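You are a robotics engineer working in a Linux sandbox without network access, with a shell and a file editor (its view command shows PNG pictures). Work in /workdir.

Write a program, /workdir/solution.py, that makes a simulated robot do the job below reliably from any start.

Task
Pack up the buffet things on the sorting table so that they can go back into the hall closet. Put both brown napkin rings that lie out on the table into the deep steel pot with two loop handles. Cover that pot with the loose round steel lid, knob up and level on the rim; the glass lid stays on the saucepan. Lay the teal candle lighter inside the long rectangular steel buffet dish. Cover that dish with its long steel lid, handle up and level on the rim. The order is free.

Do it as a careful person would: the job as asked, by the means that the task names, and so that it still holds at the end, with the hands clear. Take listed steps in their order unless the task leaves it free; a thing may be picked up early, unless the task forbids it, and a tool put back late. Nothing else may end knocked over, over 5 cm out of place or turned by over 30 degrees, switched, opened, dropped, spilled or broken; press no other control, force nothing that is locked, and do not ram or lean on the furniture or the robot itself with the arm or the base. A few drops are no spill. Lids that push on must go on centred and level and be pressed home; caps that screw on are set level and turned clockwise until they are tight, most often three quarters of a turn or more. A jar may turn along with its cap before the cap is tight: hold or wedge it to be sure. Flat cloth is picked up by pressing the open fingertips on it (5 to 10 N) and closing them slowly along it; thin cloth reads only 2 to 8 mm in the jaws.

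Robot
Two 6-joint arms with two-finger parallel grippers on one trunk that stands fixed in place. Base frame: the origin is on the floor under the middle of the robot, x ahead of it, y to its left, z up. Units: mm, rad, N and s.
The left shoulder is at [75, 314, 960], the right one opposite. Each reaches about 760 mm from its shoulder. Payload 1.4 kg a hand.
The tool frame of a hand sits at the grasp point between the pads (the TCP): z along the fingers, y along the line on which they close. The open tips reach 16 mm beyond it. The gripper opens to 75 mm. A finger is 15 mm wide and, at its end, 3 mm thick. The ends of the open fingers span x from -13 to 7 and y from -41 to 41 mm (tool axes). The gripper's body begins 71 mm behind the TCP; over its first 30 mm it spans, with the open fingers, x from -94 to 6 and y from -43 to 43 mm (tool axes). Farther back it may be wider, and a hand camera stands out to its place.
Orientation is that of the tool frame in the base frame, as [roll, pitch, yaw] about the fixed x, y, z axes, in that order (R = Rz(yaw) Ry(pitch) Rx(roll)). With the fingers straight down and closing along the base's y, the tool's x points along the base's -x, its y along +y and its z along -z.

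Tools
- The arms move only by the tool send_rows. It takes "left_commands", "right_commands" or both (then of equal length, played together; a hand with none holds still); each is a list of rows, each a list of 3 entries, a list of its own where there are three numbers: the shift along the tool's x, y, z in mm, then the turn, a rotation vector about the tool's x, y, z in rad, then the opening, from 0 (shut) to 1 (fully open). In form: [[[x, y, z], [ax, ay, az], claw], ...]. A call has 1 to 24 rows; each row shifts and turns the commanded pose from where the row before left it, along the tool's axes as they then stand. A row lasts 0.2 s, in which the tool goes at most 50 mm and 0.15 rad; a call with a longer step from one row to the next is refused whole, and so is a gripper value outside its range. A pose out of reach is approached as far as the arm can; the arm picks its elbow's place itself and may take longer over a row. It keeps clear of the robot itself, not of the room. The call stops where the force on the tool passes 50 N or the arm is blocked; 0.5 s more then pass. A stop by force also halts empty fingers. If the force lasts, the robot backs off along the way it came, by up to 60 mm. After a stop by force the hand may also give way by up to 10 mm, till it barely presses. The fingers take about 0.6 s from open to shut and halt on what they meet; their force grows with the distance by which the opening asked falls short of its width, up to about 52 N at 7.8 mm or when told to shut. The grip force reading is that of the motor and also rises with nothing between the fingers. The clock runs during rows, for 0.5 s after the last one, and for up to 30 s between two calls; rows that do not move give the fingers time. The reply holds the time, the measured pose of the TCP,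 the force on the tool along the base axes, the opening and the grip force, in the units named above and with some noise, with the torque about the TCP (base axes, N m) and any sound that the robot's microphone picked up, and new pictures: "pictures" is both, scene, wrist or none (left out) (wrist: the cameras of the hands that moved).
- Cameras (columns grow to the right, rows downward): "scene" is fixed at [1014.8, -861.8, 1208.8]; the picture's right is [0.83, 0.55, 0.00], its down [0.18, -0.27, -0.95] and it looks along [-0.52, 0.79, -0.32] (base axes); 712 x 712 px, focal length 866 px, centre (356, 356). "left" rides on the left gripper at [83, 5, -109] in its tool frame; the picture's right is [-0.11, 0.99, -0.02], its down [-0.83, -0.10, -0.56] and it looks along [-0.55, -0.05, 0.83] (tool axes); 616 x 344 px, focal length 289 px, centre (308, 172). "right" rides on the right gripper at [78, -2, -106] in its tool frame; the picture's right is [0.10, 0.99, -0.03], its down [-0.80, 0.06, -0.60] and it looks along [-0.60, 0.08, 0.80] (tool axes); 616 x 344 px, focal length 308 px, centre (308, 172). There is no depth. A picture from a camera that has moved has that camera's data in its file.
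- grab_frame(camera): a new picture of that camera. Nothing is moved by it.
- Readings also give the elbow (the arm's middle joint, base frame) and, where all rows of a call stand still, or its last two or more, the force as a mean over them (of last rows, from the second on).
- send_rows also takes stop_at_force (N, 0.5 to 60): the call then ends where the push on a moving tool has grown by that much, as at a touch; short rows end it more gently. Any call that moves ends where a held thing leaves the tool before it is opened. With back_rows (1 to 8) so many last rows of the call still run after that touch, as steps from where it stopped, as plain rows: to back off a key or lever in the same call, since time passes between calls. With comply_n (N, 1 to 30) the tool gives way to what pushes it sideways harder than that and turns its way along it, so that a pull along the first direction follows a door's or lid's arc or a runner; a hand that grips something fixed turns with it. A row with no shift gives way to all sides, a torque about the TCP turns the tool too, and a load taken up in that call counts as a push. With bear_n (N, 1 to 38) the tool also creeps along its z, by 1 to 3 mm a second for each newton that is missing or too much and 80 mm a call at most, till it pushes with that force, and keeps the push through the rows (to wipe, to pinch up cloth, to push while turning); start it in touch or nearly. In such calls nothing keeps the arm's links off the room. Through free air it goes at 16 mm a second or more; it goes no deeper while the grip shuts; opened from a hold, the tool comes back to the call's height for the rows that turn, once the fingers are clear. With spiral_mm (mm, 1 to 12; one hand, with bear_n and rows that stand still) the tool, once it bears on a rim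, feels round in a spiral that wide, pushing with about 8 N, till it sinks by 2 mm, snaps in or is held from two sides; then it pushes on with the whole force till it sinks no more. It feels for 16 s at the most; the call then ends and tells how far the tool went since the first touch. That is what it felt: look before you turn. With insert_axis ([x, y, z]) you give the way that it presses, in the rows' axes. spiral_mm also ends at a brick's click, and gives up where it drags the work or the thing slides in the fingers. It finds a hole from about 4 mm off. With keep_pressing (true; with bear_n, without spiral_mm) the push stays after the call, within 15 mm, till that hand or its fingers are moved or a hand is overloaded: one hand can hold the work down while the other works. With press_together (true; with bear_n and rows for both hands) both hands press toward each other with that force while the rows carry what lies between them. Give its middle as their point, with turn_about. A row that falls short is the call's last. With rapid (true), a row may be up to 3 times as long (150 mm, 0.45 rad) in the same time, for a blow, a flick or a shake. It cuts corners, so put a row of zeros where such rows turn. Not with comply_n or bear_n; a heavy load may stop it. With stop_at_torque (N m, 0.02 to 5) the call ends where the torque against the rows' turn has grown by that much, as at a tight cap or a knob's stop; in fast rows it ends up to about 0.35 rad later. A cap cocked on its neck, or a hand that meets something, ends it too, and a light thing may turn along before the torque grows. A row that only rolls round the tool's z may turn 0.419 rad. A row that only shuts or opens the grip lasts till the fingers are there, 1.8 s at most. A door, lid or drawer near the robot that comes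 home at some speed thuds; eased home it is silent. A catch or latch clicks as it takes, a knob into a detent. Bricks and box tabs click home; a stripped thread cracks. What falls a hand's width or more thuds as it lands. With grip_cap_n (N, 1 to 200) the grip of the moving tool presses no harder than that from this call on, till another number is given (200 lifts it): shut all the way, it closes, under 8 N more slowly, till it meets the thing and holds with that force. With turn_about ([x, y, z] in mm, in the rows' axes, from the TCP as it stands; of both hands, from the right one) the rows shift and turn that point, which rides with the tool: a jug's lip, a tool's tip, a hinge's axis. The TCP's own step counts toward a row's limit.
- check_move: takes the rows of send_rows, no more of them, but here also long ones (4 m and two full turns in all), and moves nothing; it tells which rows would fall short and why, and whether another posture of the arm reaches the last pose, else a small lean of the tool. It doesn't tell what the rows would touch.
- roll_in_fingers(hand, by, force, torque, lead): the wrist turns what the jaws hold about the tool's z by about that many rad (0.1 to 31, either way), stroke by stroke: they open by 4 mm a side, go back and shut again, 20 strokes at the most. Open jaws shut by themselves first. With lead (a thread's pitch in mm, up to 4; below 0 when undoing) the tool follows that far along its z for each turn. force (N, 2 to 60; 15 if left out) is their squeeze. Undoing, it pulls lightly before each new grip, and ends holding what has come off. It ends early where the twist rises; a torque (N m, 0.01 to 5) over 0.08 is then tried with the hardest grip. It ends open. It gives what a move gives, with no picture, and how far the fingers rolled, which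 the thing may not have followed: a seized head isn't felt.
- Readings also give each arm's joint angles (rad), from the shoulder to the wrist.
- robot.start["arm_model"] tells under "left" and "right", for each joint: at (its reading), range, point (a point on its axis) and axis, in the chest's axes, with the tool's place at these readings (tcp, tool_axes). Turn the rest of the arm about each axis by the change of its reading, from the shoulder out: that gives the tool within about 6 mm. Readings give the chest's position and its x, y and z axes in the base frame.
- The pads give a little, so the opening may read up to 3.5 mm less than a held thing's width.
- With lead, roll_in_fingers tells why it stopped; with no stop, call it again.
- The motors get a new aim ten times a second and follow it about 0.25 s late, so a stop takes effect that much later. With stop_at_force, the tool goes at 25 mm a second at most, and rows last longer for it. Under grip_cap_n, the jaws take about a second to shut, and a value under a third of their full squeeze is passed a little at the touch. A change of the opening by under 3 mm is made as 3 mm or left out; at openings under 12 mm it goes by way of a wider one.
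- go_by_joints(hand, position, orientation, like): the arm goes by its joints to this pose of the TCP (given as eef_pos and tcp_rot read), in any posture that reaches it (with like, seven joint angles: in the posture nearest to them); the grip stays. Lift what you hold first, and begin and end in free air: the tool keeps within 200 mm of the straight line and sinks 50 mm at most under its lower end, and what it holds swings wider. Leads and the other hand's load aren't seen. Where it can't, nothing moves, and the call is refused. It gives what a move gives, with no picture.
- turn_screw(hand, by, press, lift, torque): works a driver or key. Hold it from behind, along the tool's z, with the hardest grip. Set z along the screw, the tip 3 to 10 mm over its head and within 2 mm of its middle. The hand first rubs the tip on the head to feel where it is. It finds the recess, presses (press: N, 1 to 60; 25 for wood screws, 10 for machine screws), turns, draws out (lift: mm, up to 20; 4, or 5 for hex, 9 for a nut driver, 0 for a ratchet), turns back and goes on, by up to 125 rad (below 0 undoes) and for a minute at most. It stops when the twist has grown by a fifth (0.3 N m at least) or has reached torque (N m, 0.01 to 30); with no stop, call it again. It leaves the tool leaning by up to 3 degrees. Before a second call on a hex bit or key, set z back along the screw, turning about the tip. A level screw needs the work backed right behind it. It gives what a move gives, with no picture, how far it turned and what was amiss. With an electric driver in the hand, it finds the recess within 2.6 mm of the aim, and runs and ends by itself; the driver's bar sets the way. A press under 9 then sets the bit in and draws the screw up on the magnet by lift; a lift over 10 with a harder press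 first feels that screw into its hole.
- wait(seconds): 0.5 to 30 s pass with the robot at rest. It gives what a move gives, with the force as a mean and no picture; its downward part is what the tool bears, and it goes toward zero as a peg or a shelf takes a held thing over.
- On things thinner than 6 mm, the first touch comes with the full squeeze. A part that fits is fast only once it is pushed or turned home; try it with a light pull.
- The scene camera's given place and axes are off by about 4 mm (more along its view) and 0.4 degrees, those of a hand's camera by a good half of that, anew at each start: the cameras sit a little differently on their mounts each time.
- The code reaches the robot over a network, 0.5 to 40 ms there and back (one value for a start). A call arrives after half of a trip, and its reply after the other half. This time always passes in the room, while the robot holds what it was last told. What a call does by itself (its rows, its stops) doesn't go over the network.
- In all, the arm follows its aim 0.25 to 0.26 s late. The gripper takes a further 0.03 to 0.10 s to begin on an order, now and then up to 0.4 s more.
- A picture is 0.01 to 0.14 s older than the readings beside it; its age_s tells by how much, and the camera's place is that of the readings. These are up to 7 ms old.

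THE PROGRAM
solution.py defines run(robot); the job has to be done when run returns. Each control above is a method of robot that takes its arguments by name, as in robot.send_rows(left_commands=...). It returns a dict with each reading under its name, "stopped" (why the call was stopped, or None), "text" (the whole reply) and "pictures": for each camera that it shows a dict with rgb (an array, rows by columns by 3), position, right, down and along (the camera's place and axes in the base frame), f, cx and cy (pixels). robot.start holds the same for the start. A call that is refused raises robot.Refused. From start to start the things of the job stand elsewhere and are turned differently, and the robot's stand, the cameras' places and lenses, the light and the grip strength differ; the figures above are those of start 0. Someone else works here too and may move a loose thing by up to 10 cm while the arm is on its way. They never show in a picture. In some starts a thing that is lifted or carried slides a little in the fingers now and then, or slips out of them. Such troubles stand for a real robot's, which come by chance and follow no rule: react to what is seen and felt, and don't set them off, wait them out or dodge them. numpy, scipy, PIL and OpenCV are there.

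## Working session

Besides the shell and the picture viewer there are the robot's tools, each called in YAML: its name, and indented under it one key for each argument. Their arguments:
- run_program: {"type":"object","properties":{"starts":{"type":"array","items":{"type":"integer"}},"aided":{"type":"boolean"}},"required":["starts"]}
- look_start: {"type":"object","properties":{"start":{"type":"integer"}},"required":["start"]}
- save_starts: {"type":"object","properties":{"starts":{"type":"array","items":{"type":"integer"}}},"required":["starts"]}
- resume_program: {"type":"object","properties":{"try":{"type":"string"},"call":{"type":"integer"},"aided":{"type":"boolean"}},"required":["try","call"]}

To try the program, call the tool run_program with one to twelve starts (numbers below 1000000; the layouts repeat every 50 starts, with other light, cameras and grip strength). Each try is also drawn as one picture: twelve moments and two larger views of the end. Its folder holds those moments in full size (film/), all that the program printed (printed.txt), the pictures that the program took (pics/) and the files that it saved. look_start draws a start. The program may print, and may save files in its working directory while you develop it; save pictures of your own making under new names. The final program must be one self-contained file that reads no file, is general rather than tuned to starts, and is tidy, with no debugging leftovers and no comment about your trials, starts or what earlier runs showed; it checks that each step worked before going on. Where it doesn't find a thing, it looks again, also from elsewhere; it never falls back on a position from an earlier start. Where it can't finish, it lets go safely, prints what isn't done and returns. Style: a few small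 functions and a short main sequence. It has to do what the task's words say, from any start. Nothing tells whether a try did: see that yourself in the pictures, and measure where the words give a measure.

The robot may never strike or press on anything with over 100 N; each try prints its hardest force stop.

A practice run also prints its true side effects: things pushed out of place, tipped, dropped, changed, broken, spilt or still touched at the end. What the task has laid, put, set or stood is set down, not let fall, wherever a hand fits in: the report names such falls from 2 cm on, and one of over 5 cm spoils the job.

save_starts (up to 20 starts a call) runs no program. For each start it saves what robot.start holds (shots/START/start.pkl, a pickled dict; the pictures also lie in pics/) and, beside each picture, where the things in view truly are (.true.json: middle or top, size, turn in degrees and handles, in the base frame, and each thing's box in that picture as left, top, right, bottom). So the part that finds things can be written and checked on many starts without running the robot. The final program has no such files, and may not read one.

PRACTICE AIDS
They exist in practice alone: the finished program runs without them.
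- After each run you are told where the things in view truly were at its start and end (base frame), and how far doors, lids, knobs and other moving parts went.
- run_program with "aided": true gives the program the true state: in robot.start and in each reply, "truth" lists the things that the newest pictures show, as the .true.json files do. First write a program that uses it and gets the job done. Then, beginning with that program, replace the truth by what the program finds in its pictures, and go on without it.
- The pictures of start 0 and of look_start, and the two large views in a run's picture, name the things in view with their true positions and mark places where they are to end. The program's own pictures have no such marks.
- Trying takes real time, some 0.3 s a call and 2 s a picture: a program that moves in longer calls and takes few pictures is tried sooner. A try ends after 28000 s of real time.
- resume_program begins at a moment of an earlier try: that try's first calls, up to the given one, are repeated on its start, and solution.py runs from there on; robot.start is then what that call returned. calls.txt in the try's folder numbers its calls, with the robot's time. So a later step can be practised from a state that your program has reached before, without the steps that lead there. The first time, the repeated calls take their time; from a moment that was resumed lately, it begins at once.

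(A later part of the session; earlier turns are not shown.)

run_program:
  starts: [52,53,54,55,57,59,61,63,64,66,67,68]
  aided: true

```text
start 52: the program ran to its end; ended at 10 s after 10 calls; force stops 0; side effects: none; picture: runs/004_start52/film.png
truly, at the start (base frame, mm): napkin ring middle [521.0, 232.0, 818.0], turned 51.0 degrees; napkin ring middle [592.0, 255.0, 818.0], turned 91.0 degrees; pot lid middle [592.0, 421.0, 830.0], turned 94.0 degrees; cooking pot middle [531.0, 108.0, 865.0], turned -2.0 degrees; candle lighter middle [532.0, -227.0, 814.0], turned 162.0 degrees; buffet dish lid middle [509.0, -457.0, 842.0], turned 74.0 degrees; buffet dish middle [524.0, -90.0, 836.0], turned -5.0 degrees; lighter safety catch middle [559.0, -250.0, 826.0], slid to 0.0 (shut 0.0, open 8.0); lighter trigger middle [569.0, -231.0, 814.0], slid to -0.0 (shut 0.0, open 8.0); battery middle [737.0, 271.0, 815.0], turned -95.0 degrees; battery middle [734.0, 243.0, 815.0], turned -95.0 degrees; battery middle [732.0, 216.0, 815.0], turned -95.0 degrees; small tray middle [733.0, 228.0, 810.0], turned -95.0 degrees; battery middle [730.0, 189.0, 815.0], turned -95.0 degrees; medicine bottle middle [754.0, -377.0, 872.0], turned -151.0 degrees; lid middle [754.0, -377.0, 933.0], turned -151.0 degrees
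truly, at the end (base frame, mm): napkin ring middle [521.0, 232.0, 818.0], turned 51.0 degrees; napkin ring middle [592.0, 255.0, 818.0], turned 91.0 degrees; pot lid middle [592.0, 421.0, 830.0], turned 94.0 degrees; cooking pot middle [531.0, 108.0, 865.0], turned -2.0 degrees; candle lighter middle [532.0, -227.0, 814.0], turned 162.0 degrees; buffet dish lid middle [509.0, -457.0, 842.0], turned 74.0 degrees; buffet dish middle [524.0, -90.0, 836.0], turned -5.0 degrees; lighter safety catch middle [559.0, -250.0, 826.0], slid to 0.0 (shut 0.0, open 8.0); lighter trigger middle [569.0, -231.0, 814.0], slid to -0.0 (shut 0.0, open 8.0); lid middle [754.0, -377.0, 933.0], turned -151.0 degrees; sticky label middle [430.0, -706.0, 807.0], turned -95.0 degrees; medicine bottle middle [754.0, -377.0, 872.0], turned -151.0 degrees; battery middle [737.0, 271.0, 815.0], turned -95.0 degrees; label board middle [426.0, -754.0, 805.0], turned -95.0 degrees; battery middle [734.0, 243.0, 815.0], turned -95.0 degrees; battery middle [732.0, 216.0, 815.0], turned -95.0 degrees
truly, parts that move: lighter safety catch slides from 0 (shut) to 8 (open) mm: 0 at the start, 0 to 0 on the way, 0 at the end; lighter trigger slides from 0 (shut) to 8 (open) mm: -0 at the start, -0 to -0 on the way, -0 at the end; battery tester button slides from 0 (shut) to 8 (open) mm: -0 at the start, -0 to -0 on the way, -0 at the end

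start 53: the program ran to its end; ended at 10 s after 10 calls; force stops 0; side effects: none; picture: runs/004_start53/film.png
truly, at the start (base frame, mm): napkin ring middle [495.0, 283.0, 816.0], turned 56.0 degrees; napkin ring middle [589.0, 295.0, 816.0], turned 117.0 degrees; pot lid middle [501.0, 456.0, 828.0], turned 44.0 degrees; cooking pot middle [561.0, 140.0, 863.0], turned 10.0 degrees; candle lighter middle [573.0, -201.0, 812.0], turned 0.0 degrees; buffet dish lid middle [572.0, -420.0, 841.0], turned 100.0 degrees; buffet dish middle [572.0, -47.0, 835.0], turned 2.0 degrees; sticky label middle [551.0, -670.0, 805.0], turned -88.0 degrees; kitchen scale tare button middle [738.0, -571.0, 821.0], slid to -0.0 (shut 0.0, open 2.0); label board middle [552.0, -717.0, 804.0], turned -88.0 degrees
truly, at the end (base frame, mm): napkin ring middle [495.0, 283.0, 816.0], turned 56.0 degrees; napkin ring middle [589.0, 295.0, 816.0], turned 117.0 degrees; pot lid middle [501.0, 456.0, 828.0], turned 44.0 degrees; cooking pot middle [561.0, 140.0, 863.0], turned 10.0 degrees; candle lighter middle [573.0, -201.0, 812.0], turned 0.0 degrees; buffet dish top [572.0, -47.0, 805.0], turned 2.0 degrees; buffet dish lid middle [572.0, -420.0, 841.0], turned 100.0 degrees; buffet dish middle [572.0, -47.0, 835.0], turned 2.0 degrees; lighter trigger middle [536.0, -210.0, 812.0], slid to -0.0 (shut 0.0, open 8.0); lighter safety catch middle [540.0, -189.0, 825.0], slid to 0.0 (shut 0.0, open 8.0); sticky label middle [551.0, -670.0, 805.0], turned -88.0 degrees; battery middle [740.0, 336.0, 813.0], turned -88.0 degrees; battery middle [741.0, 309.0, 813.0], turned -88.0 degrees; label board middle [552.0, -717.0, 804.0], turned -88.0 degrees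; battery middle [742.0, 281.0, 813.0], turned -88.0 degrees; small tray middle [741.0, 294.0, 808.0], turned -88.0 degrees
truly, parts that move: kitchen scale tare button slides from 0 (shut) to 2 (open) mm: -0 at the start, -0 to -0 on the way, -0 at the end; lighter trigger slides from 0 (shut) to 8 (open) mm: -0 at the start, -0 to -0 on the way, -0 at the end; battery tester button slides from 0 (shut) to 8 (open) mm: -0 at the start, -0 to -0 on the way, -0 at the end; lighter safety catch slides from 0 (shut) to 8 (open) mm: 0 at the start, 0 to 0 on the way, 0 at the end

start 54: the program ran to its end; ended at 10 s after 10 calls; force stops 0; side effects: none; picture: runs/004_start54/film.png
truly, at the start (base frame, mm): napkin ring middle [479.0, 270.0, 824.0], turned -108.0 degrees; napkin ring middle [640.0, 305.0, 824.0], turned 24.0 degrees; pot lid middle [497.0, 427.0, 835.0], turned -16.0 degrees; cooking pot middle [555.0, 134.0, 870.0], turned 19.0 degrees; candle lighter middle [608.0, -219.0, 819.0], turned -14.0 degrees; buffet dish lid middle [668.0, -362.0, 847.0], turned 5.0 degrees; buffet dish middle [614.0, -49.0, 841.0], turned 6.0 degrees; lighter trigger middle [570.0, -218.0, 819.0], slid to -0.0 (shut 0.0, open 8.0); medicine bottle middle [604.0, 590.0, 877.0], turned -28.0 degrees; lid middle [604.0, 590.0, 938.0], turned -28.0 degrees; battery middle [752.0, 346.0, 820.0], turned -84.0 degrees; battery middle [755.0, 319.0, 820.0], turned -84.0 degrees; battery middle [758.0, 292.0, 820.0], turned -84.0 degrees; small tray middle [756.0, 304.0, 815.0], turned -84.0 degrees; battery middle [761.0, 262.0, 820.0], turned -84.0 degrees; meter pointer middle [749.0, 188.0, 824.0], turned to 0.0 degrees (shut 0.0, open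 70.0)
truly, at the end (base frame, mm): napkin ring middle [479.0, 270.0, 824.0], turned -108.0 degrees; napkin ring middle [640.0, 305.0, 824.0], turned 24.0 degrees; pot lid middle [497.0, 427.0, 835.0], turned -16.0 degrees; cooking pot middle [555.0, 134.0, 870.0], turned 19.0 degrees; candle lighter middle [608.0, -219.0, 819.0], turned -14.0 degrees; buffet dish top [614.0, -49.0, 812.0], turned 6.0 degrees; buffet dish lid middle [668.0, -362.0, 847.0], turned 5.0 degrees; buffet dish middle [614.0, -49.0, 841.0], turned 6.0 degrees; lid middle [604.0, 590.0, 938.0], turned -28.0 degrees; lighter trigger middle [570.0, -218.0, 819.0], slid to -0.0 (shut 0.0, open 8.0); lighter safety catch middle [579.0, -199.0, 831.0], slid to 0.0 (shut 0.0, open 8.0); medicine bottle middle [604.0, 590.0, 877.0], turned -28.0 degrees; battery middle [752.0, 346.0, 820.0], turned -84.0 degrees; battery middle [755.0, 319.0, 820.0], turned -84.0 degrees; battery middle [758.0, 292.0, 820.0], turned -84.0 degrees; small tray middle [756.0, 304.0, 815.0], turned -84.0 degrees
truly, parts that move: lighter trigger slides from 0 (shut) to 8 (open) mm: -0 at the start, -0 to -0 on the way, -0 at the end; meter pointer turns from 0 (shut) to 70 (open) degrees: 0 at the start, 0 to 0 on the way, 0 at the end; lighter safety catch slides from 0 (shut) to 8 (open) mm: 0 at the start, 0 to 0 on the way, 0 at the end; battery tester button slides from 0 (shut) to 8 (open) mm: -0 at the start, -0 to -0 on the way, -0 at the end

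start 55: the program ran to its end; ended at 10 s after 10 calls; force stops 0; side effects: none; picture: runs/004_start55/film.png
truly, at the start (base frame, mm): napkin ring middle [568.0, 336.0, 814.0], turned -74.0 degrees; napkin ring middle [699.0, 249.0, 814.0], turned 36.0 degrees; pot lid middle [564.0, 491.0, 826.0], turned 91.0 degrees; cooking pot middle [515.0, 176.0, 861.0], turned 64.0 degrees; candle lighter middle [570.0, -264.0, 810.0], turned -5.0 degrees; buffet dish lid middle [592.0, -401.0, 838.0], turned -174.0 degrees; buffet dish middle [593.0, -92.0, 832.0], turned -1.0 degrees; lighter trigger middle [533.0, -269.0, 810.0], slid to -0.0 (shut 0.0, open 8.0); lighter safety catch middle [539.0, -248.0, 822.0], slid to 0.0 (shut 0.0, open 8.0); medicine bottle middle [514.0, -601.0, 868.0], turned 165.0 degrees; forty-five watt bulb middle [843.0, -191.0, 826.0], turned 178.0 degrees
truly, at the end (base frame, mm): napkin ring middle [568.0, 336.0, 814.0], turned -74.0 degrees; napkin ring middle [699.0, 249.0, 814.0], turned 36.0 degrees; pot lid middle [564.0, 491.0, 826.0], turned 91.0 degrees; cooking pot middle [515.0, 176.0, 861.0], turned 64.0 degrees; candle lighter middle [570.0, -264.0, 810.0], turned -5.0 degrees; buffet dish top [593.0, -92.0, 803.0], turned -1.0 degrees; buffet dish lid middle [592.0, -401.0, 838.0], turned -174.0 degrees; buffet dish middle [593.0, -92.0, 832.0], turned -1.0 degrees; lid middle [514.0, -601.0, 929.0], turned 165.0 degrees; lighter trigger middle [533.0, -269.0, 810.0], slid to -0.0 (shut 0.0, open 8.0); lighter safety catch middle [539.0, -248.0, 822.0], slid to 0.0 (shut 0.0, open 8.0); medicine bottle middle [514.0, -601.0, 868.0], turned 165.0 degrees; sticky label middle [539.0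, -713.0, 803.0], turned -91.0 degrees
truly, parts that move: lighter trigger slides from 0 (shut) to 8 (open) mm: -0 at the start, -0 to -0 on the way, -0 at the end; lighter safety catch slides from 0 (shut) to 8 (open) mm: 0 at the start, 0 to 0 on the way, 0 at the end

start 57: the program ran to its end; ended at 10 s after 10 calls; force stops 0; side effects: none; picture: runs/004_start57/film.png
truly, at the start (base frame, mm): napkin ring middle [439.0, 209.0, 810.0], turned -26.0 degrees; napkin ring middle [497.0, 280.0, 810.0], turned -31.0 degrees; pot lid middle [553.0, 478.0, 822.0], turned -147.0 degrees; cooking pot middle [531.0, 96.0, 857.0], turned 1.0 degrees; candle lighter middle [483.0, -236.0, 806.0], turned 2.0 degrees; buffet dish lid middle [513.0, -389.0, 834.0], turned 15.0 degrees; buffet dish middle [539.0, -105.0, 828.0], turned 0.0 degrees; lighter trigger middle [446.0, -245.0, 805.0], slid to -0.0 (shut 0.0, open 8.0); box of gauze pads middle [557.0, -578.0, 848.0], turned -61.0 degrees; battery middle [717.0, 273.0, 807.0], turned -90.0 degrees; battery middle [717.0, 246.0, 807.0], turned -90.0 degrees; small tray middle [717.0, 231.0, 802.0], turned -90.0 degrees; battery middle [717.0, 219.0, 807.0], turned -90.0 degrees; battery middle [717.0, 191.0, 807.0], turned -90.0 degrees; battery tester middle [702.0, 90.0, 840.0], turned -91.0 degrees; battery tester button middle [699.0, 58.0, 891.0], slid to -0.0 (shut 0.0, open 8.0)
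truly, at the end (base frame, mm): napkin ring middle [439.0, 209.0, 810.0], turned -26.0 degrees; napkin ring middle [497.0, 280.0, 810.0], turned -31.0 degrees; pot lid middle [553.0, 478.0, 822.0], turned -147.0 degrees; cooking pot middle [531.0, 96.0, 857.0], turned 1.0 degrees; candle lighter middle [483.0, -236.0, 806.0], turned 2.0 degrees; buffet dish top [539.0, -105.0, 799.0], turned 0.0 degrees; buffet dish lid middle [513.0, -389.0, 834.0], turned 15.0 degrees; buffet dish middle [539.0, -105.0, 828.0], turned 0.0 degrees; lighter trigger middle [446.0, -245.0, 805.0], slid to -0.0 (shut 0.0, open 8.0); lighter safety catch middle [450.0, -224.0, 818.0], slid to 0.0 (shut 0.0, open 8.0); box of gauze pads middle [557.0, -578.0, 848.0], turned -61.0 degrees; battery middle [717.0, 273.0, 807.0], turned -90.0 degrees; battery middle [717.0, 246.0, 807.0], turned -90.0 degrees; sticky label middle [501.0, -727.0, 799.0], turned -90.0 degrees; small tray middle [717.0, 231.0, 802.0], turned -90.0 degrees; battery middle [717.0, 219.0, 807.0], turned -90.0 degrees
truly, parts that move: lighter trigger slides from 0 (shut) to 8 (open) mm: -0 at the start, -0 to -0 on the way, -0 at the end; battery tester button slides from 0 (shut) to 8 (open) mm: -0 at the start, -0 to -0 on the way, -0 at the end; lighter safety catch slides from 0 (shut) to 8 (open) mm: 0 at the start, 0 to 0 on the way, 0 at the end

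start 59: the program ran to its end; ended at 10 s after 10 calls; force stops 0; side effects: none; picture: runs/004_start59/film.png
truly, at the start (base frame, mm): napkin ring middle [558.0, 160.0, 810.0], turned -26.0 degrees; napkin ring middle [660.0, 176.0, 810.0], turned -89.0 degrees; pot lid middle [554.0, 316.0, 823.0], turned -14.0 degrees; cooking pot middle [563.0, 30.0, 858.0], turned -12.0 degrees; candle lighter middle [570.0, -338.0, 807.0], turned 1.0 degrees; buffet dish lid middle [516.0, -542.0, 836.0], turned 84.0 degrees; buffet dish middle [588.0, -177.0, 830.0], turned -5.0 degrees; lighter safety catch middle [536.0, -325.0, 820.0], slid to 0.0 (shut 0.0, open 8.0); lighter trigger middle [533.0, -346.0, 807.0], slid to -0.0 (shut 0.0, open 8.0); medicine bottle middle [741.0, -434.0, 865.0], turned -179.0 degrees; lid middle [741.0, -434.0, 927.0], turned -179.0 degrees; forty-five watt bulb middle [828.0, -276.0, 823.0], turned 177.0 degrees; battery middle [800.0, 182.0, 808.0], turned -95.0 degrees; battery middle [798.0, 155.0, 808.0], turned -95.0 degrees; small tray middle [797.0, 140.0, 803.0], turned -95.0 degrees; battery middle [796.0, 128.0, 808.0], turned -95.0 degrees
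truly, at the end (base frame, mm): napkin ring middle [558.0, 160.0, 810.0], turned -26.0 degrees; napkin ring middle [660.0, 176.0, 810.0], turned -89.0 degrees; pot lid middle [554.0, 316.0, 823.0], turned -14.0 degrees; cooking pot middle [563.0, 30.0, 858.0], turned -12.0 degrees; candle lighter middle [570.0, -338.0, 807.0], turned 1.0 degrees; buffet dish top [588.0, -177.0, 800.0], turned -5.0 degrees; buffet dish lid middle [516.0, -542.0, 836.0], turned 84.0 degrees; buffet dish middle [588.0, -177.0, 830.0], turned -5.0 degrees; lighter safety catch middle [536.0, -325.0, 820.0], slid to 0.0 (shut 0.0, open 8.0); lighter trigger middle [533.0, -346.0, 807.0], slid to -0.0 (shut 0.0, open 8.0); lid middle [741.0, -434.0, 927.0], turned -179.0 degrees; medicine bottle middle [741.0, -434.0, 865.0], turned -179.0 degrees
truly, parts that move: lighter safety catch slides from 0 (shut) to 8 (open) mm: 0 at the start, 0 to 0 on the way, 0 at the end; lighter trigger slides from 0 (shut) to 8 (open) mm: -0 at the start, -0 to -0 on the way, -0 at the end

start 61: the program ran to its end; ended at 10 s after 10 calls; force stops 0; side effects: none; picture: runs/004_start61/film.png
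truly, at the start (base frame, mm): napkin ring middle [463.0, 180.0, 807.0], turned -77.0 degrees; napkin ring middle [541.0, 290.0, 807.0], turned 170.0 degrees; pot lid middle [531.0, 441.0, 819.0], turned -17.0 degrees; cooking pot middle [529.0, 59.0, 854.0], turned 4.0 degrees; candle lighter middle [560.0, -270.0, 803.0], turned -8.0 degrees; buffet dish lid middle [503.0, -411.0, 831.0], turned -2.0 degrees; buffet dish middle [552.0, -128.0, 825.0], turned -3.0 degrees; lighter trigger middle [523.0, -273.0, 802.0], slid to -0.0 (shut 0.0, open 8.0); lighter safety catch middle [529.0, -252.0, 815.0], slid to 0.0 (shut 0.0, open 8.0); box of gauze pads middle [467.0, -619.0, 845.0], turned -166.0 degrees; battery middle [753.0, 243.0, 803.0], turned -93.0 degrees; battery middle [752.0, 213.0, 803.0], turned -93.0 degrees; small tray middle [751.0, 196.0, 798.0], turned -93.0 degrees; battery middle [750.0, 183.0, 803.0], turned -93.0 degrees; body lotion pump bottle middle [776.0, -351.0, 881.0], turned 142.0 degrees; battery middle [748.0, 153.0, 803.0], turned -93.0 degrees
truly, at the end (base frame, mm): napkin ring middle [463.0, 180.0, 807.0], turned -77.0 degrees; napkin ring middle [541.0, 290.0, 807.0], turned 170.0 degrees; pot lid middle [531.0, 441.0, 819.0], turned -17.0 degrees; cooking pot middle [529.0, 59.0, 854.0], turned 4.0 degrees; candle lighter middle [560.0, -270.0, 803.0], turned -8.0 degrees; buffet dish top [552.0, -128.0, 796.0], turned -3.0 degrees; buffet dish lid middle [503.0, -411.0, 831.0], turned -2.0 degrees; buffet dish middle [552.0, -128.0, 825.0], turned -3.0 degrees; lighter trigger middle [523.0, -273.0, 802.0], slid to -0.0 (shut 0.0, open 8.0); lighter safety catch middle [529.0, -252.0, 815.0], slid to 0.0 (shut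 0.0, open 8.0); box of gauze pads middle [467.0, -619.0, 845.0], turned -166.0 degrees; body lotion pump bottle pump middle [784.0, -357.0, 991.0], slid to -0.0 (shut 0.0, open 13.0); body lotion pump bottle middle [776.0, -351.0, 881.0], turned 142.0 degrees; sticky label middle [476.0, -746.0, 796.0], turned -93.0 degrees
truly, parts that move: lighter trigger slides from 0 (shut) to 8 (open) mm: -0 at the start, -0 to -0 on the way, -0 at the end; lighter safety catch slides from 0 (shut) to 8 (open) mm: 0 at the start, 0 to 0 on the way, 0 at the end; body lotion pump bottle pump slides from 0 (shut) to 13 (open) mm: -0 at the start, -0 to -0 on the way, -0 at the end; battery tester button slides from 0 (shut) to 8 (open) mm: -0 at the start, -0 to -0 on the way, -0 at the end

start 63: the program ran to its end; ended at 10 s after 10 calls; force stops 0; side effects: none; picture: runs/004_start63/film.png
truly, at the start (base frame, mm): napkin ring middle [446.0, 237.0, 813.0], turned -93.0 degrees; napkin ring middle [541.0, 230.0, 813.0], turned -124.0 degrees; pot lid middle [506.0, 498.0, 824.0], turned 88.0 degrees; cooking pot middle [505.0, 111.0, 859.0], turned 11.0 degrees; candle lighter middle [517.0, -235.0, 808.0], turned 1.0 degrees; buffet dish lid middle [541.0, -375.0, 836.0], turned 5.0 degrees; buffet dish middle [537.0, -87.0, 831.0], turned -2.0 degrees; lighter trigger middle [481.0, -244.0, 808.0], slid to -0.0 (shut 0.0, open 8.0); battery middle [701.0, 230.0, 809.0], turned -102.0 degrees; battery middle [707.0, 258.0, 809.0], turned -102.0 degrees; battery middle [695.0, 202.0, 809.0], turned -102.0 degrees; small tray middle [703.0, 243.0, 804.0], turned -102.0 degrees; battery middle [712.0, 287.0, 809.0], turned -102.0 degrees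; medicine bottle middle [810.0, -255.0, 866.0], turned -91.0 degrees; battery tester middle [745.0, 86.0, 842.0], turned -104.0 degrees; napkin middle [807.0, 443.0, 799.0], its own corners [[684.0, 568.0, 799.0], [680.0, 329.0, 799.0], [922.0, 323.0, 799.0], [926.0, 561.0, 799.0]], 100% lying open
truly, at the end (base frame, mm): napkin ring middle [446.0, 237.0, 813.0], turned -93.0 degrees; napkin ring middle [541.0, 230.0, 813.0], turned -124.0 degrees; pot lid middle [506.0, 498.0, 824.0], turned 88.0 degrees; cooking pot middle [505.0, 111.0, 859.0], turned 11.0 degrees; candle lighter middle [517.0, -235.0, 808.0], turned 1.0 degrees; buffet dish top [537.0, -87.0, 801.0], turned -2.0 degrees; buffet dish lid middle [541.0, -375.0, 836.0], turned 5.0 degrees; buffet dish middle [537.0, -87.0, 831.0], turned -2.0 degrees; tube bulb middle [484.0, -581.0, 865.0], turned 99.0 degrees; lighter trigger middle [481.0, -244.0, 808.0], slid to -0.0 (shut 0.0, open 8.0); lighter safety catch middle [484.0, -223.0, 821.0], slid to 0.0 (shut 0.0, open 8.0); battery middle [712.0, 287.0, 809.0], turned -102.0 degrees; battery middle [707.0, 258.0, 809.0], turned -102.0 degrees; sticky label middle [476.0, -707.0, 801.0], turned -92.0 degrees; battery middle [701.0, 230.0, 809.0], turned -102.0 degrees; small tray middle [703.0, 243.0, 804.0], turned -102.0 degrees
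truly, parts that move: lighter trigger slides from 0 (shut) to 8 (open) mm: -0 at the start, -0 to -0 on the way, -0 at the end; lighter safety catch slides from 0 (shut) to 8 (open) mm: 0 at the start, 0 to 0 on the way, 0 at the end; battery tester button slides from 0 (shut) to 8 (open) mm: -0 at the start, -0 to -0 on the way, -0 at the end

start 64: the program ran to its end; ended at 10 s after 10 calls; force stops 0; side effects: none; picture: runs/004_start64/film.png
truly, at the start (base frame, mm): napkin ring middle [495.0, 202.0, 821.0], turned -105.0 degrees; napkin ring middle [578.0, 202.0, 821.0], turned 77.0 degrees; pot lid middle [581.0, 374.0, 832.0], turned 157.0 degrees; cooking pot middle [547.0, 75.0, 867.0], turned -2.0 degrees; candle lighter middle [539.0, -286.0, 816.0], turned 3.0 degrees; buffet dish lid middle [474.0, -514.0, 845.0], turned -107.0 degrees; buffet dish middle [551.0, -125.0, 839.0], turned -6.0 degrees; lighter safety catch middle [505.0, -275.0, 829.0], slid to 0.0 (shut 0.0, open 8.0); lighter trigger middle [502.0, -296.0, 816.0], slid to -0.0 (shut 0.0, open 8.0); battery middle [690.0, 221.0, 817.0], turned -65.0 degrees; battery middle [702.0, 195.0, 817.0], turned -65.0 degrees; tube bulb middle [737.0, -322.0, 877.0], turned -143.0 degrees; small tray middle [709.0, 180.0, 812.0], turned -65.0 degrees; battery middle [714.0, 168.0, 817.0], turned -65.0 degrees; body lotion pump bottle middle [739.0, -437.0, 895.0], turned 26.0 degrees; battery middle [727.0, 142.0, 817.0], turned -65.0 degrees
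truly, at the end (base frame, mm): napkin ring middle [495.0, 202.0, 821.0], turned -105.0 degrees; napkin ring middle [578.0, 202.0, 821.0], turned 77.0 degrees; pot lid middle [581.0, 374.0, 832.0], turned 157.0 degrees; cooking pot middle [547.0, 75.0, 867.0], turned -2.0 degrees; candle lighter middle [539.0, -286.0, 816.0], turned 3.0 degrees; buffet dish top [551.0, -125.0, 810.0], turned -6.0 degrees; buffet dish lid middle [474.0, -514.0, 845.0], turned -107.0 degrees; buffet dish middle [551.0, -125.0, 839.0], turned -6.0 degrees; lighter safety catch middle [505.0, -275.0, 829.0], slid to 0.0 (shut 0.0, open 8.0); lighter trigger middle [502.0, -296.0, 816.0], slid to -0.0 (shut 0.0, open 8.0); body lotion pump bottle pump middle [730.0, -442.0, 1005.0], slid to -0.0 (shut 0.0, open 13.0); kitchen scale tare button middle [601.0, -616.0, 825.0], slid to -0.0 (shut 0.0, open 2.0); tube bulb middle [737.0, -322.0, 877.0], turned -143.0 degrees; body lotion pump bottle middle [739.0, -437.0, 895.0], turned 26.0 degrees; battery middle [690.0, 221.0, 817.0], turned -65.0 degrees; sticky label middle [446.0, -739.0, 810.0], turned -96.0 degrees
truly, parts that move: lighter safety catch slides from 0 (shut) to 8 (open) mm: 0 at the start, 0 to 0 on the way, 0 at the end; lighter trigger slides from 0 (shut) to 8 (open) mm: -0 at the start, -0 to -0 on the way, -0 at the end; body lotion pump bottle pump slides from 0 (shut) to 13 (open) mm: -0 at the start, -0 to -0 on the way, -0 at the end; kitchen scale tare button slides from 0 (shut) to 2 (open) mm: -0 at the start, -0 to -0 on the way, -0 at the end

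start 66: the program ran to its end; ended at 10 s after 10 calls; force stops 0; side effects: none; picture: runs/004_start66/film.png
truly, at the start (base frame, mm): napkin ring middle [428.0, 218.0, 818.0], turned -105.0 degrees; napkin ring middle [538.0, 250.0, 818.0], turned 79.0 degrees; pot lid middle [486.0, 413.0, 831.0], turned -80.0 degrees; cooking pot middle [484.0, 96.0, 866.0], turned -19.0 degrees; candle lighter middle [464.0, -247.0, 815.0], turned -170.0 degrees; buffet dish top [508.0, -106.0, 808.0], turned -4.0 degrees; buffet dish lid middle [460.0, -399.0, 844.0], turned 8.0 degrees; buffet dish middle [508.0, -106.0, 838.0], turned -4.0 degrees; lighter safety catch middle [499.0, -254.0, 828.0], slid to 0.0 (shut 0.0, open 8.0); lighter trigger middle [499.0, -233.0, 815.0], slid to -0.0 (shut 0.0, open 8.0); battery middle [637.0, 155.0, 816.0], turned -142.0 degrees; battery middle [659.0, 173.0, 816.0], turned -142.0 degrees; small tray middle [670.0, 181.0, 811.0], turned -142.0 degrees; body lotion pump bottle middle [448.0, -601.0, 894.0], turned 40.0 degrees; battery middle [682.0, 190.0, 816.0], turned -142.0 degrees; battery middle [704.0, 208.0, 816.0], turned -142.0 degrees
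truly, at the end (base frame, mm): napkin ring middle [428.0, 218.0, 818.0], turned -105.0 degrees; napkin ring middle [538.0, 250.0, 818.0], turned 79.0 degrees; pot lid middle [486.0, 413.0, 831.0], turned -80.0 degrees; cooking pot middle [484.0, 96.0, 866.0], turned -19.0 degrees; candle lighter middle [464.0, -247.0, 815.0], turned -170.0 degrees; buffet dish top [508.0, -106.0, 808.0], turned -4.0 degrees; buffet dish lid middle [460.0, -399.0, 844.0], turned 8.0 degrees; buffet dish middle [508.0, -106.0, 838.0], turned -4.0 degrees; body lotion pump bottle pump middle [441.0, -607.0, 1004.0], slid to -0.0 (shut 0.0, open 13.0); body lotion pump bottle middle [448.0, -601.0, 894.0], turned 40.0 degrees; lighter safety catch middle [499.0, -254.0, 828.0], slid to 0.0 (shut 0.0, open 8.0); lighter trigger middle [499.0, -233.0, 815.0], slid to -0.0 (shut 0.0, open 8.0); lid middle [763.0, -361.0, 1007.0], turned 59.0 degrees; sticky label middle [425.0, -723.0, 808.0], turned -94.0 degrees; mouthwash bottle middle [763.0, -361.0, 912.0], turned 59.0 degrees; battery middle [637.0, 155.0, 816.0], turned -142.0 degrees
truly, parts that move: lighter safety catch slides from 0 (shut) to 8 (open) mm: 0 at the start, 0 to 0 on the way, 0 at the end; lighter trigger slides from 0 (shut) to 8 (open) mm: -0 at the start, -0 to -0 on the way, -0 at the end; body lotion pump bottle pump slides from 0 (shut) to 13 (open) mm: -0 at the start, -0 to -0 on the way, -0 at the end

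start 67: the program ran to its end; ended at 10 s after 10 calls; force stops 0; side effects: none; picture: runs/004_start67/film.png
truly, at the start (base frame, mm): napkin ring middle [490.0, 271.0, 820.0], turned 79.0 degrees; napkin ring middle [602.0, 309.0, 820.0], turned 56.0 degrees; pot lid middle [542.0, 487.0, 831.0], turned -50.0 degrees; cooking pot middle [599.0, 124.0, 866.0], turned -15.0 degrees; candle lighter middle [562.0, -238.0, 815.0], turned -7.0 degrees; buffet dish lid middle [579.0, -400.0, 843.0], turned 12.0 degrees; buffet dish middle [582.0, -72.0, 837.0], turned -1.0 degrees; lighter trigger middle [525.0, -241.0, 814.0], slid to -0.0 (shut 0.0, open 8.0); medicine bottle middle [571.0, -582.0, 873.0], turned 14.0 degrees; lid middle [571.0, -582.0, 934.0], turned 14.0 degrees; battery middle [726.0, 220.0, 816.0], turned -111.0 degrees; battery middle [736.0, 246.0, 816.0], turned -111.0 degrees; small tray middle [741.0, 257.0, 811.0], turned -111.0 degrees; battery middle [747.0, 272.0, 816.0], turned -111.0 degrees; battery middle [757.0, 297.0, 816.0], turned -111.0 degrees; forty-five watt bulb middle [834.0, -172.0, 831.0], turned 163.0 degrees
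truly, at the end (base frame, mm): napkin ring middle [490.0, 271.0, 820.0], turned 79.0 degrees; napkin ring middle [602.0, 309.0, 820.0], turned 56.0 degrees; pot lid middle [542.0, 487.0, 831.0], turned -50.0 degrees; cooking pot middle [599.0, 124.0, 866.0], turned -15.0 degrees; candle lighter middle [562.0, -238.0, 815.0], turned -7.0 degrees; buffet dish top [582.0, -72.0, 808.0], turned -1.0 degrees; buffet dish lid middle [579.0, -400.0, 843.0], turned 12.0 degrees; buffet dish middle [582.0, -72.0, 837.0], turned -1.0 degrees; lid middle [571.0, -582.0, 934.0], turned 14.0 degrees; lighter trigger middle [525.0, -241.0, 814.0], slid to -0.0 (shut 0.0, open 8.0); medicine bottle middle [571.0, -582.0, 873.0], turned 14.0 degrees; lighter safety catch middle [531.0, -221.0, 827.0], slid to 0.0 (shut 0.0, open 8.0); sticky label middle [535.0, -694.0, 808.0], turned -91.0 degrees; battery middle [736.0, 246.0, 816.0], turned -111.0 degrees; battery middle [747.0, 272.0, 816.0], turned -111.0 degrees; battery middle [726.0, 220.0, 816.0], turned -111.0 degrees
truly, parts that move: lighter trigger slides from 0 (shut) to 8 (open) mm: -0 at the start, -0 to -0 on the way, -0 at the end; lighter safety catch slides from 0 (shut) to 8 (open) mm: 0 at the start, 0 to 0 on the way, 0 at the end

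start 68: the program ran to its end; ended at 10 s after 10 calls; force stops 0; side effects: none; picture: runs/004_start68/film.png
truly, at the start (base frame, mm): napkin ring middle [496.0, 183.0, 815.0], turned -19.0 degrees; napkin ring middle [677.0, 204.0, 815.0], turned -13.0 degrees; pot lid middle [566.0, 392.0, 826.0], turned -55.0 degrees; cooking pot middle [571.0, 53.0, 861.0], turned -13.0 degrees; candle lighter middle [619.0, -285.0, 810.0], turned 7.0 degrees; buffet dish lid middle [561.0, -435.0, 838.0], turned -11.0 degrees; buffet dish middle [586.0, -129.0, 832.0], turned -1.0 degrees; lighter safety catch middle [585.0, -276.0, 822.0], slid to 0.0 (shut 0.0, open 8.0); lighter trigger middle [584.0, -297.0, 810.0], slid to -0.0 (shut 0.0, open 8.0); box of gauze pads middle [476.0, -631.0, 852.0], turned -19.0 degrees; forty-five watt bulb middle [838.0, -220.0, 826.0], turned 177.0 degrees
truly, at the end (base frame, mm): napkin ring middle [496.0, 183.0, 815.0], turned -19.0 degrees; napkin ring middle [677.0, 204.0, 815.0], turned -13.0 degrees; pot lid middle [566.0, 392.0, 826.0], turned -55.0 degrees; cooking pot middle [571.0, 53.0, 861.0], turned -13.0 degrees; candle lighter middle [619.0, -285.0, 810.0], turned 7.0 degrees; buffet dish top [586.0, -129.0, 803.0], turned -1.0 degrees; buffet dish lid middle [561.0, -435.0, 838.0], turned -11.0 degrees; buffet dish middle [586.0, -129.0, 832.0], turned -1.0 degrees; box of gauze pads middle [476.0, -631.0, 852.0], turned -19.0 degrees
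truly, parts that move: lighter safety catch slides from 0 (shut) to 8 (open) mm: 0 at the start, 0 to 0 on the way, 0 at the end; lighter trigger slides from 0 (shut) to 8 (open) mm: -0 at the start, -0 to -0 on the way, -0 at the end
```

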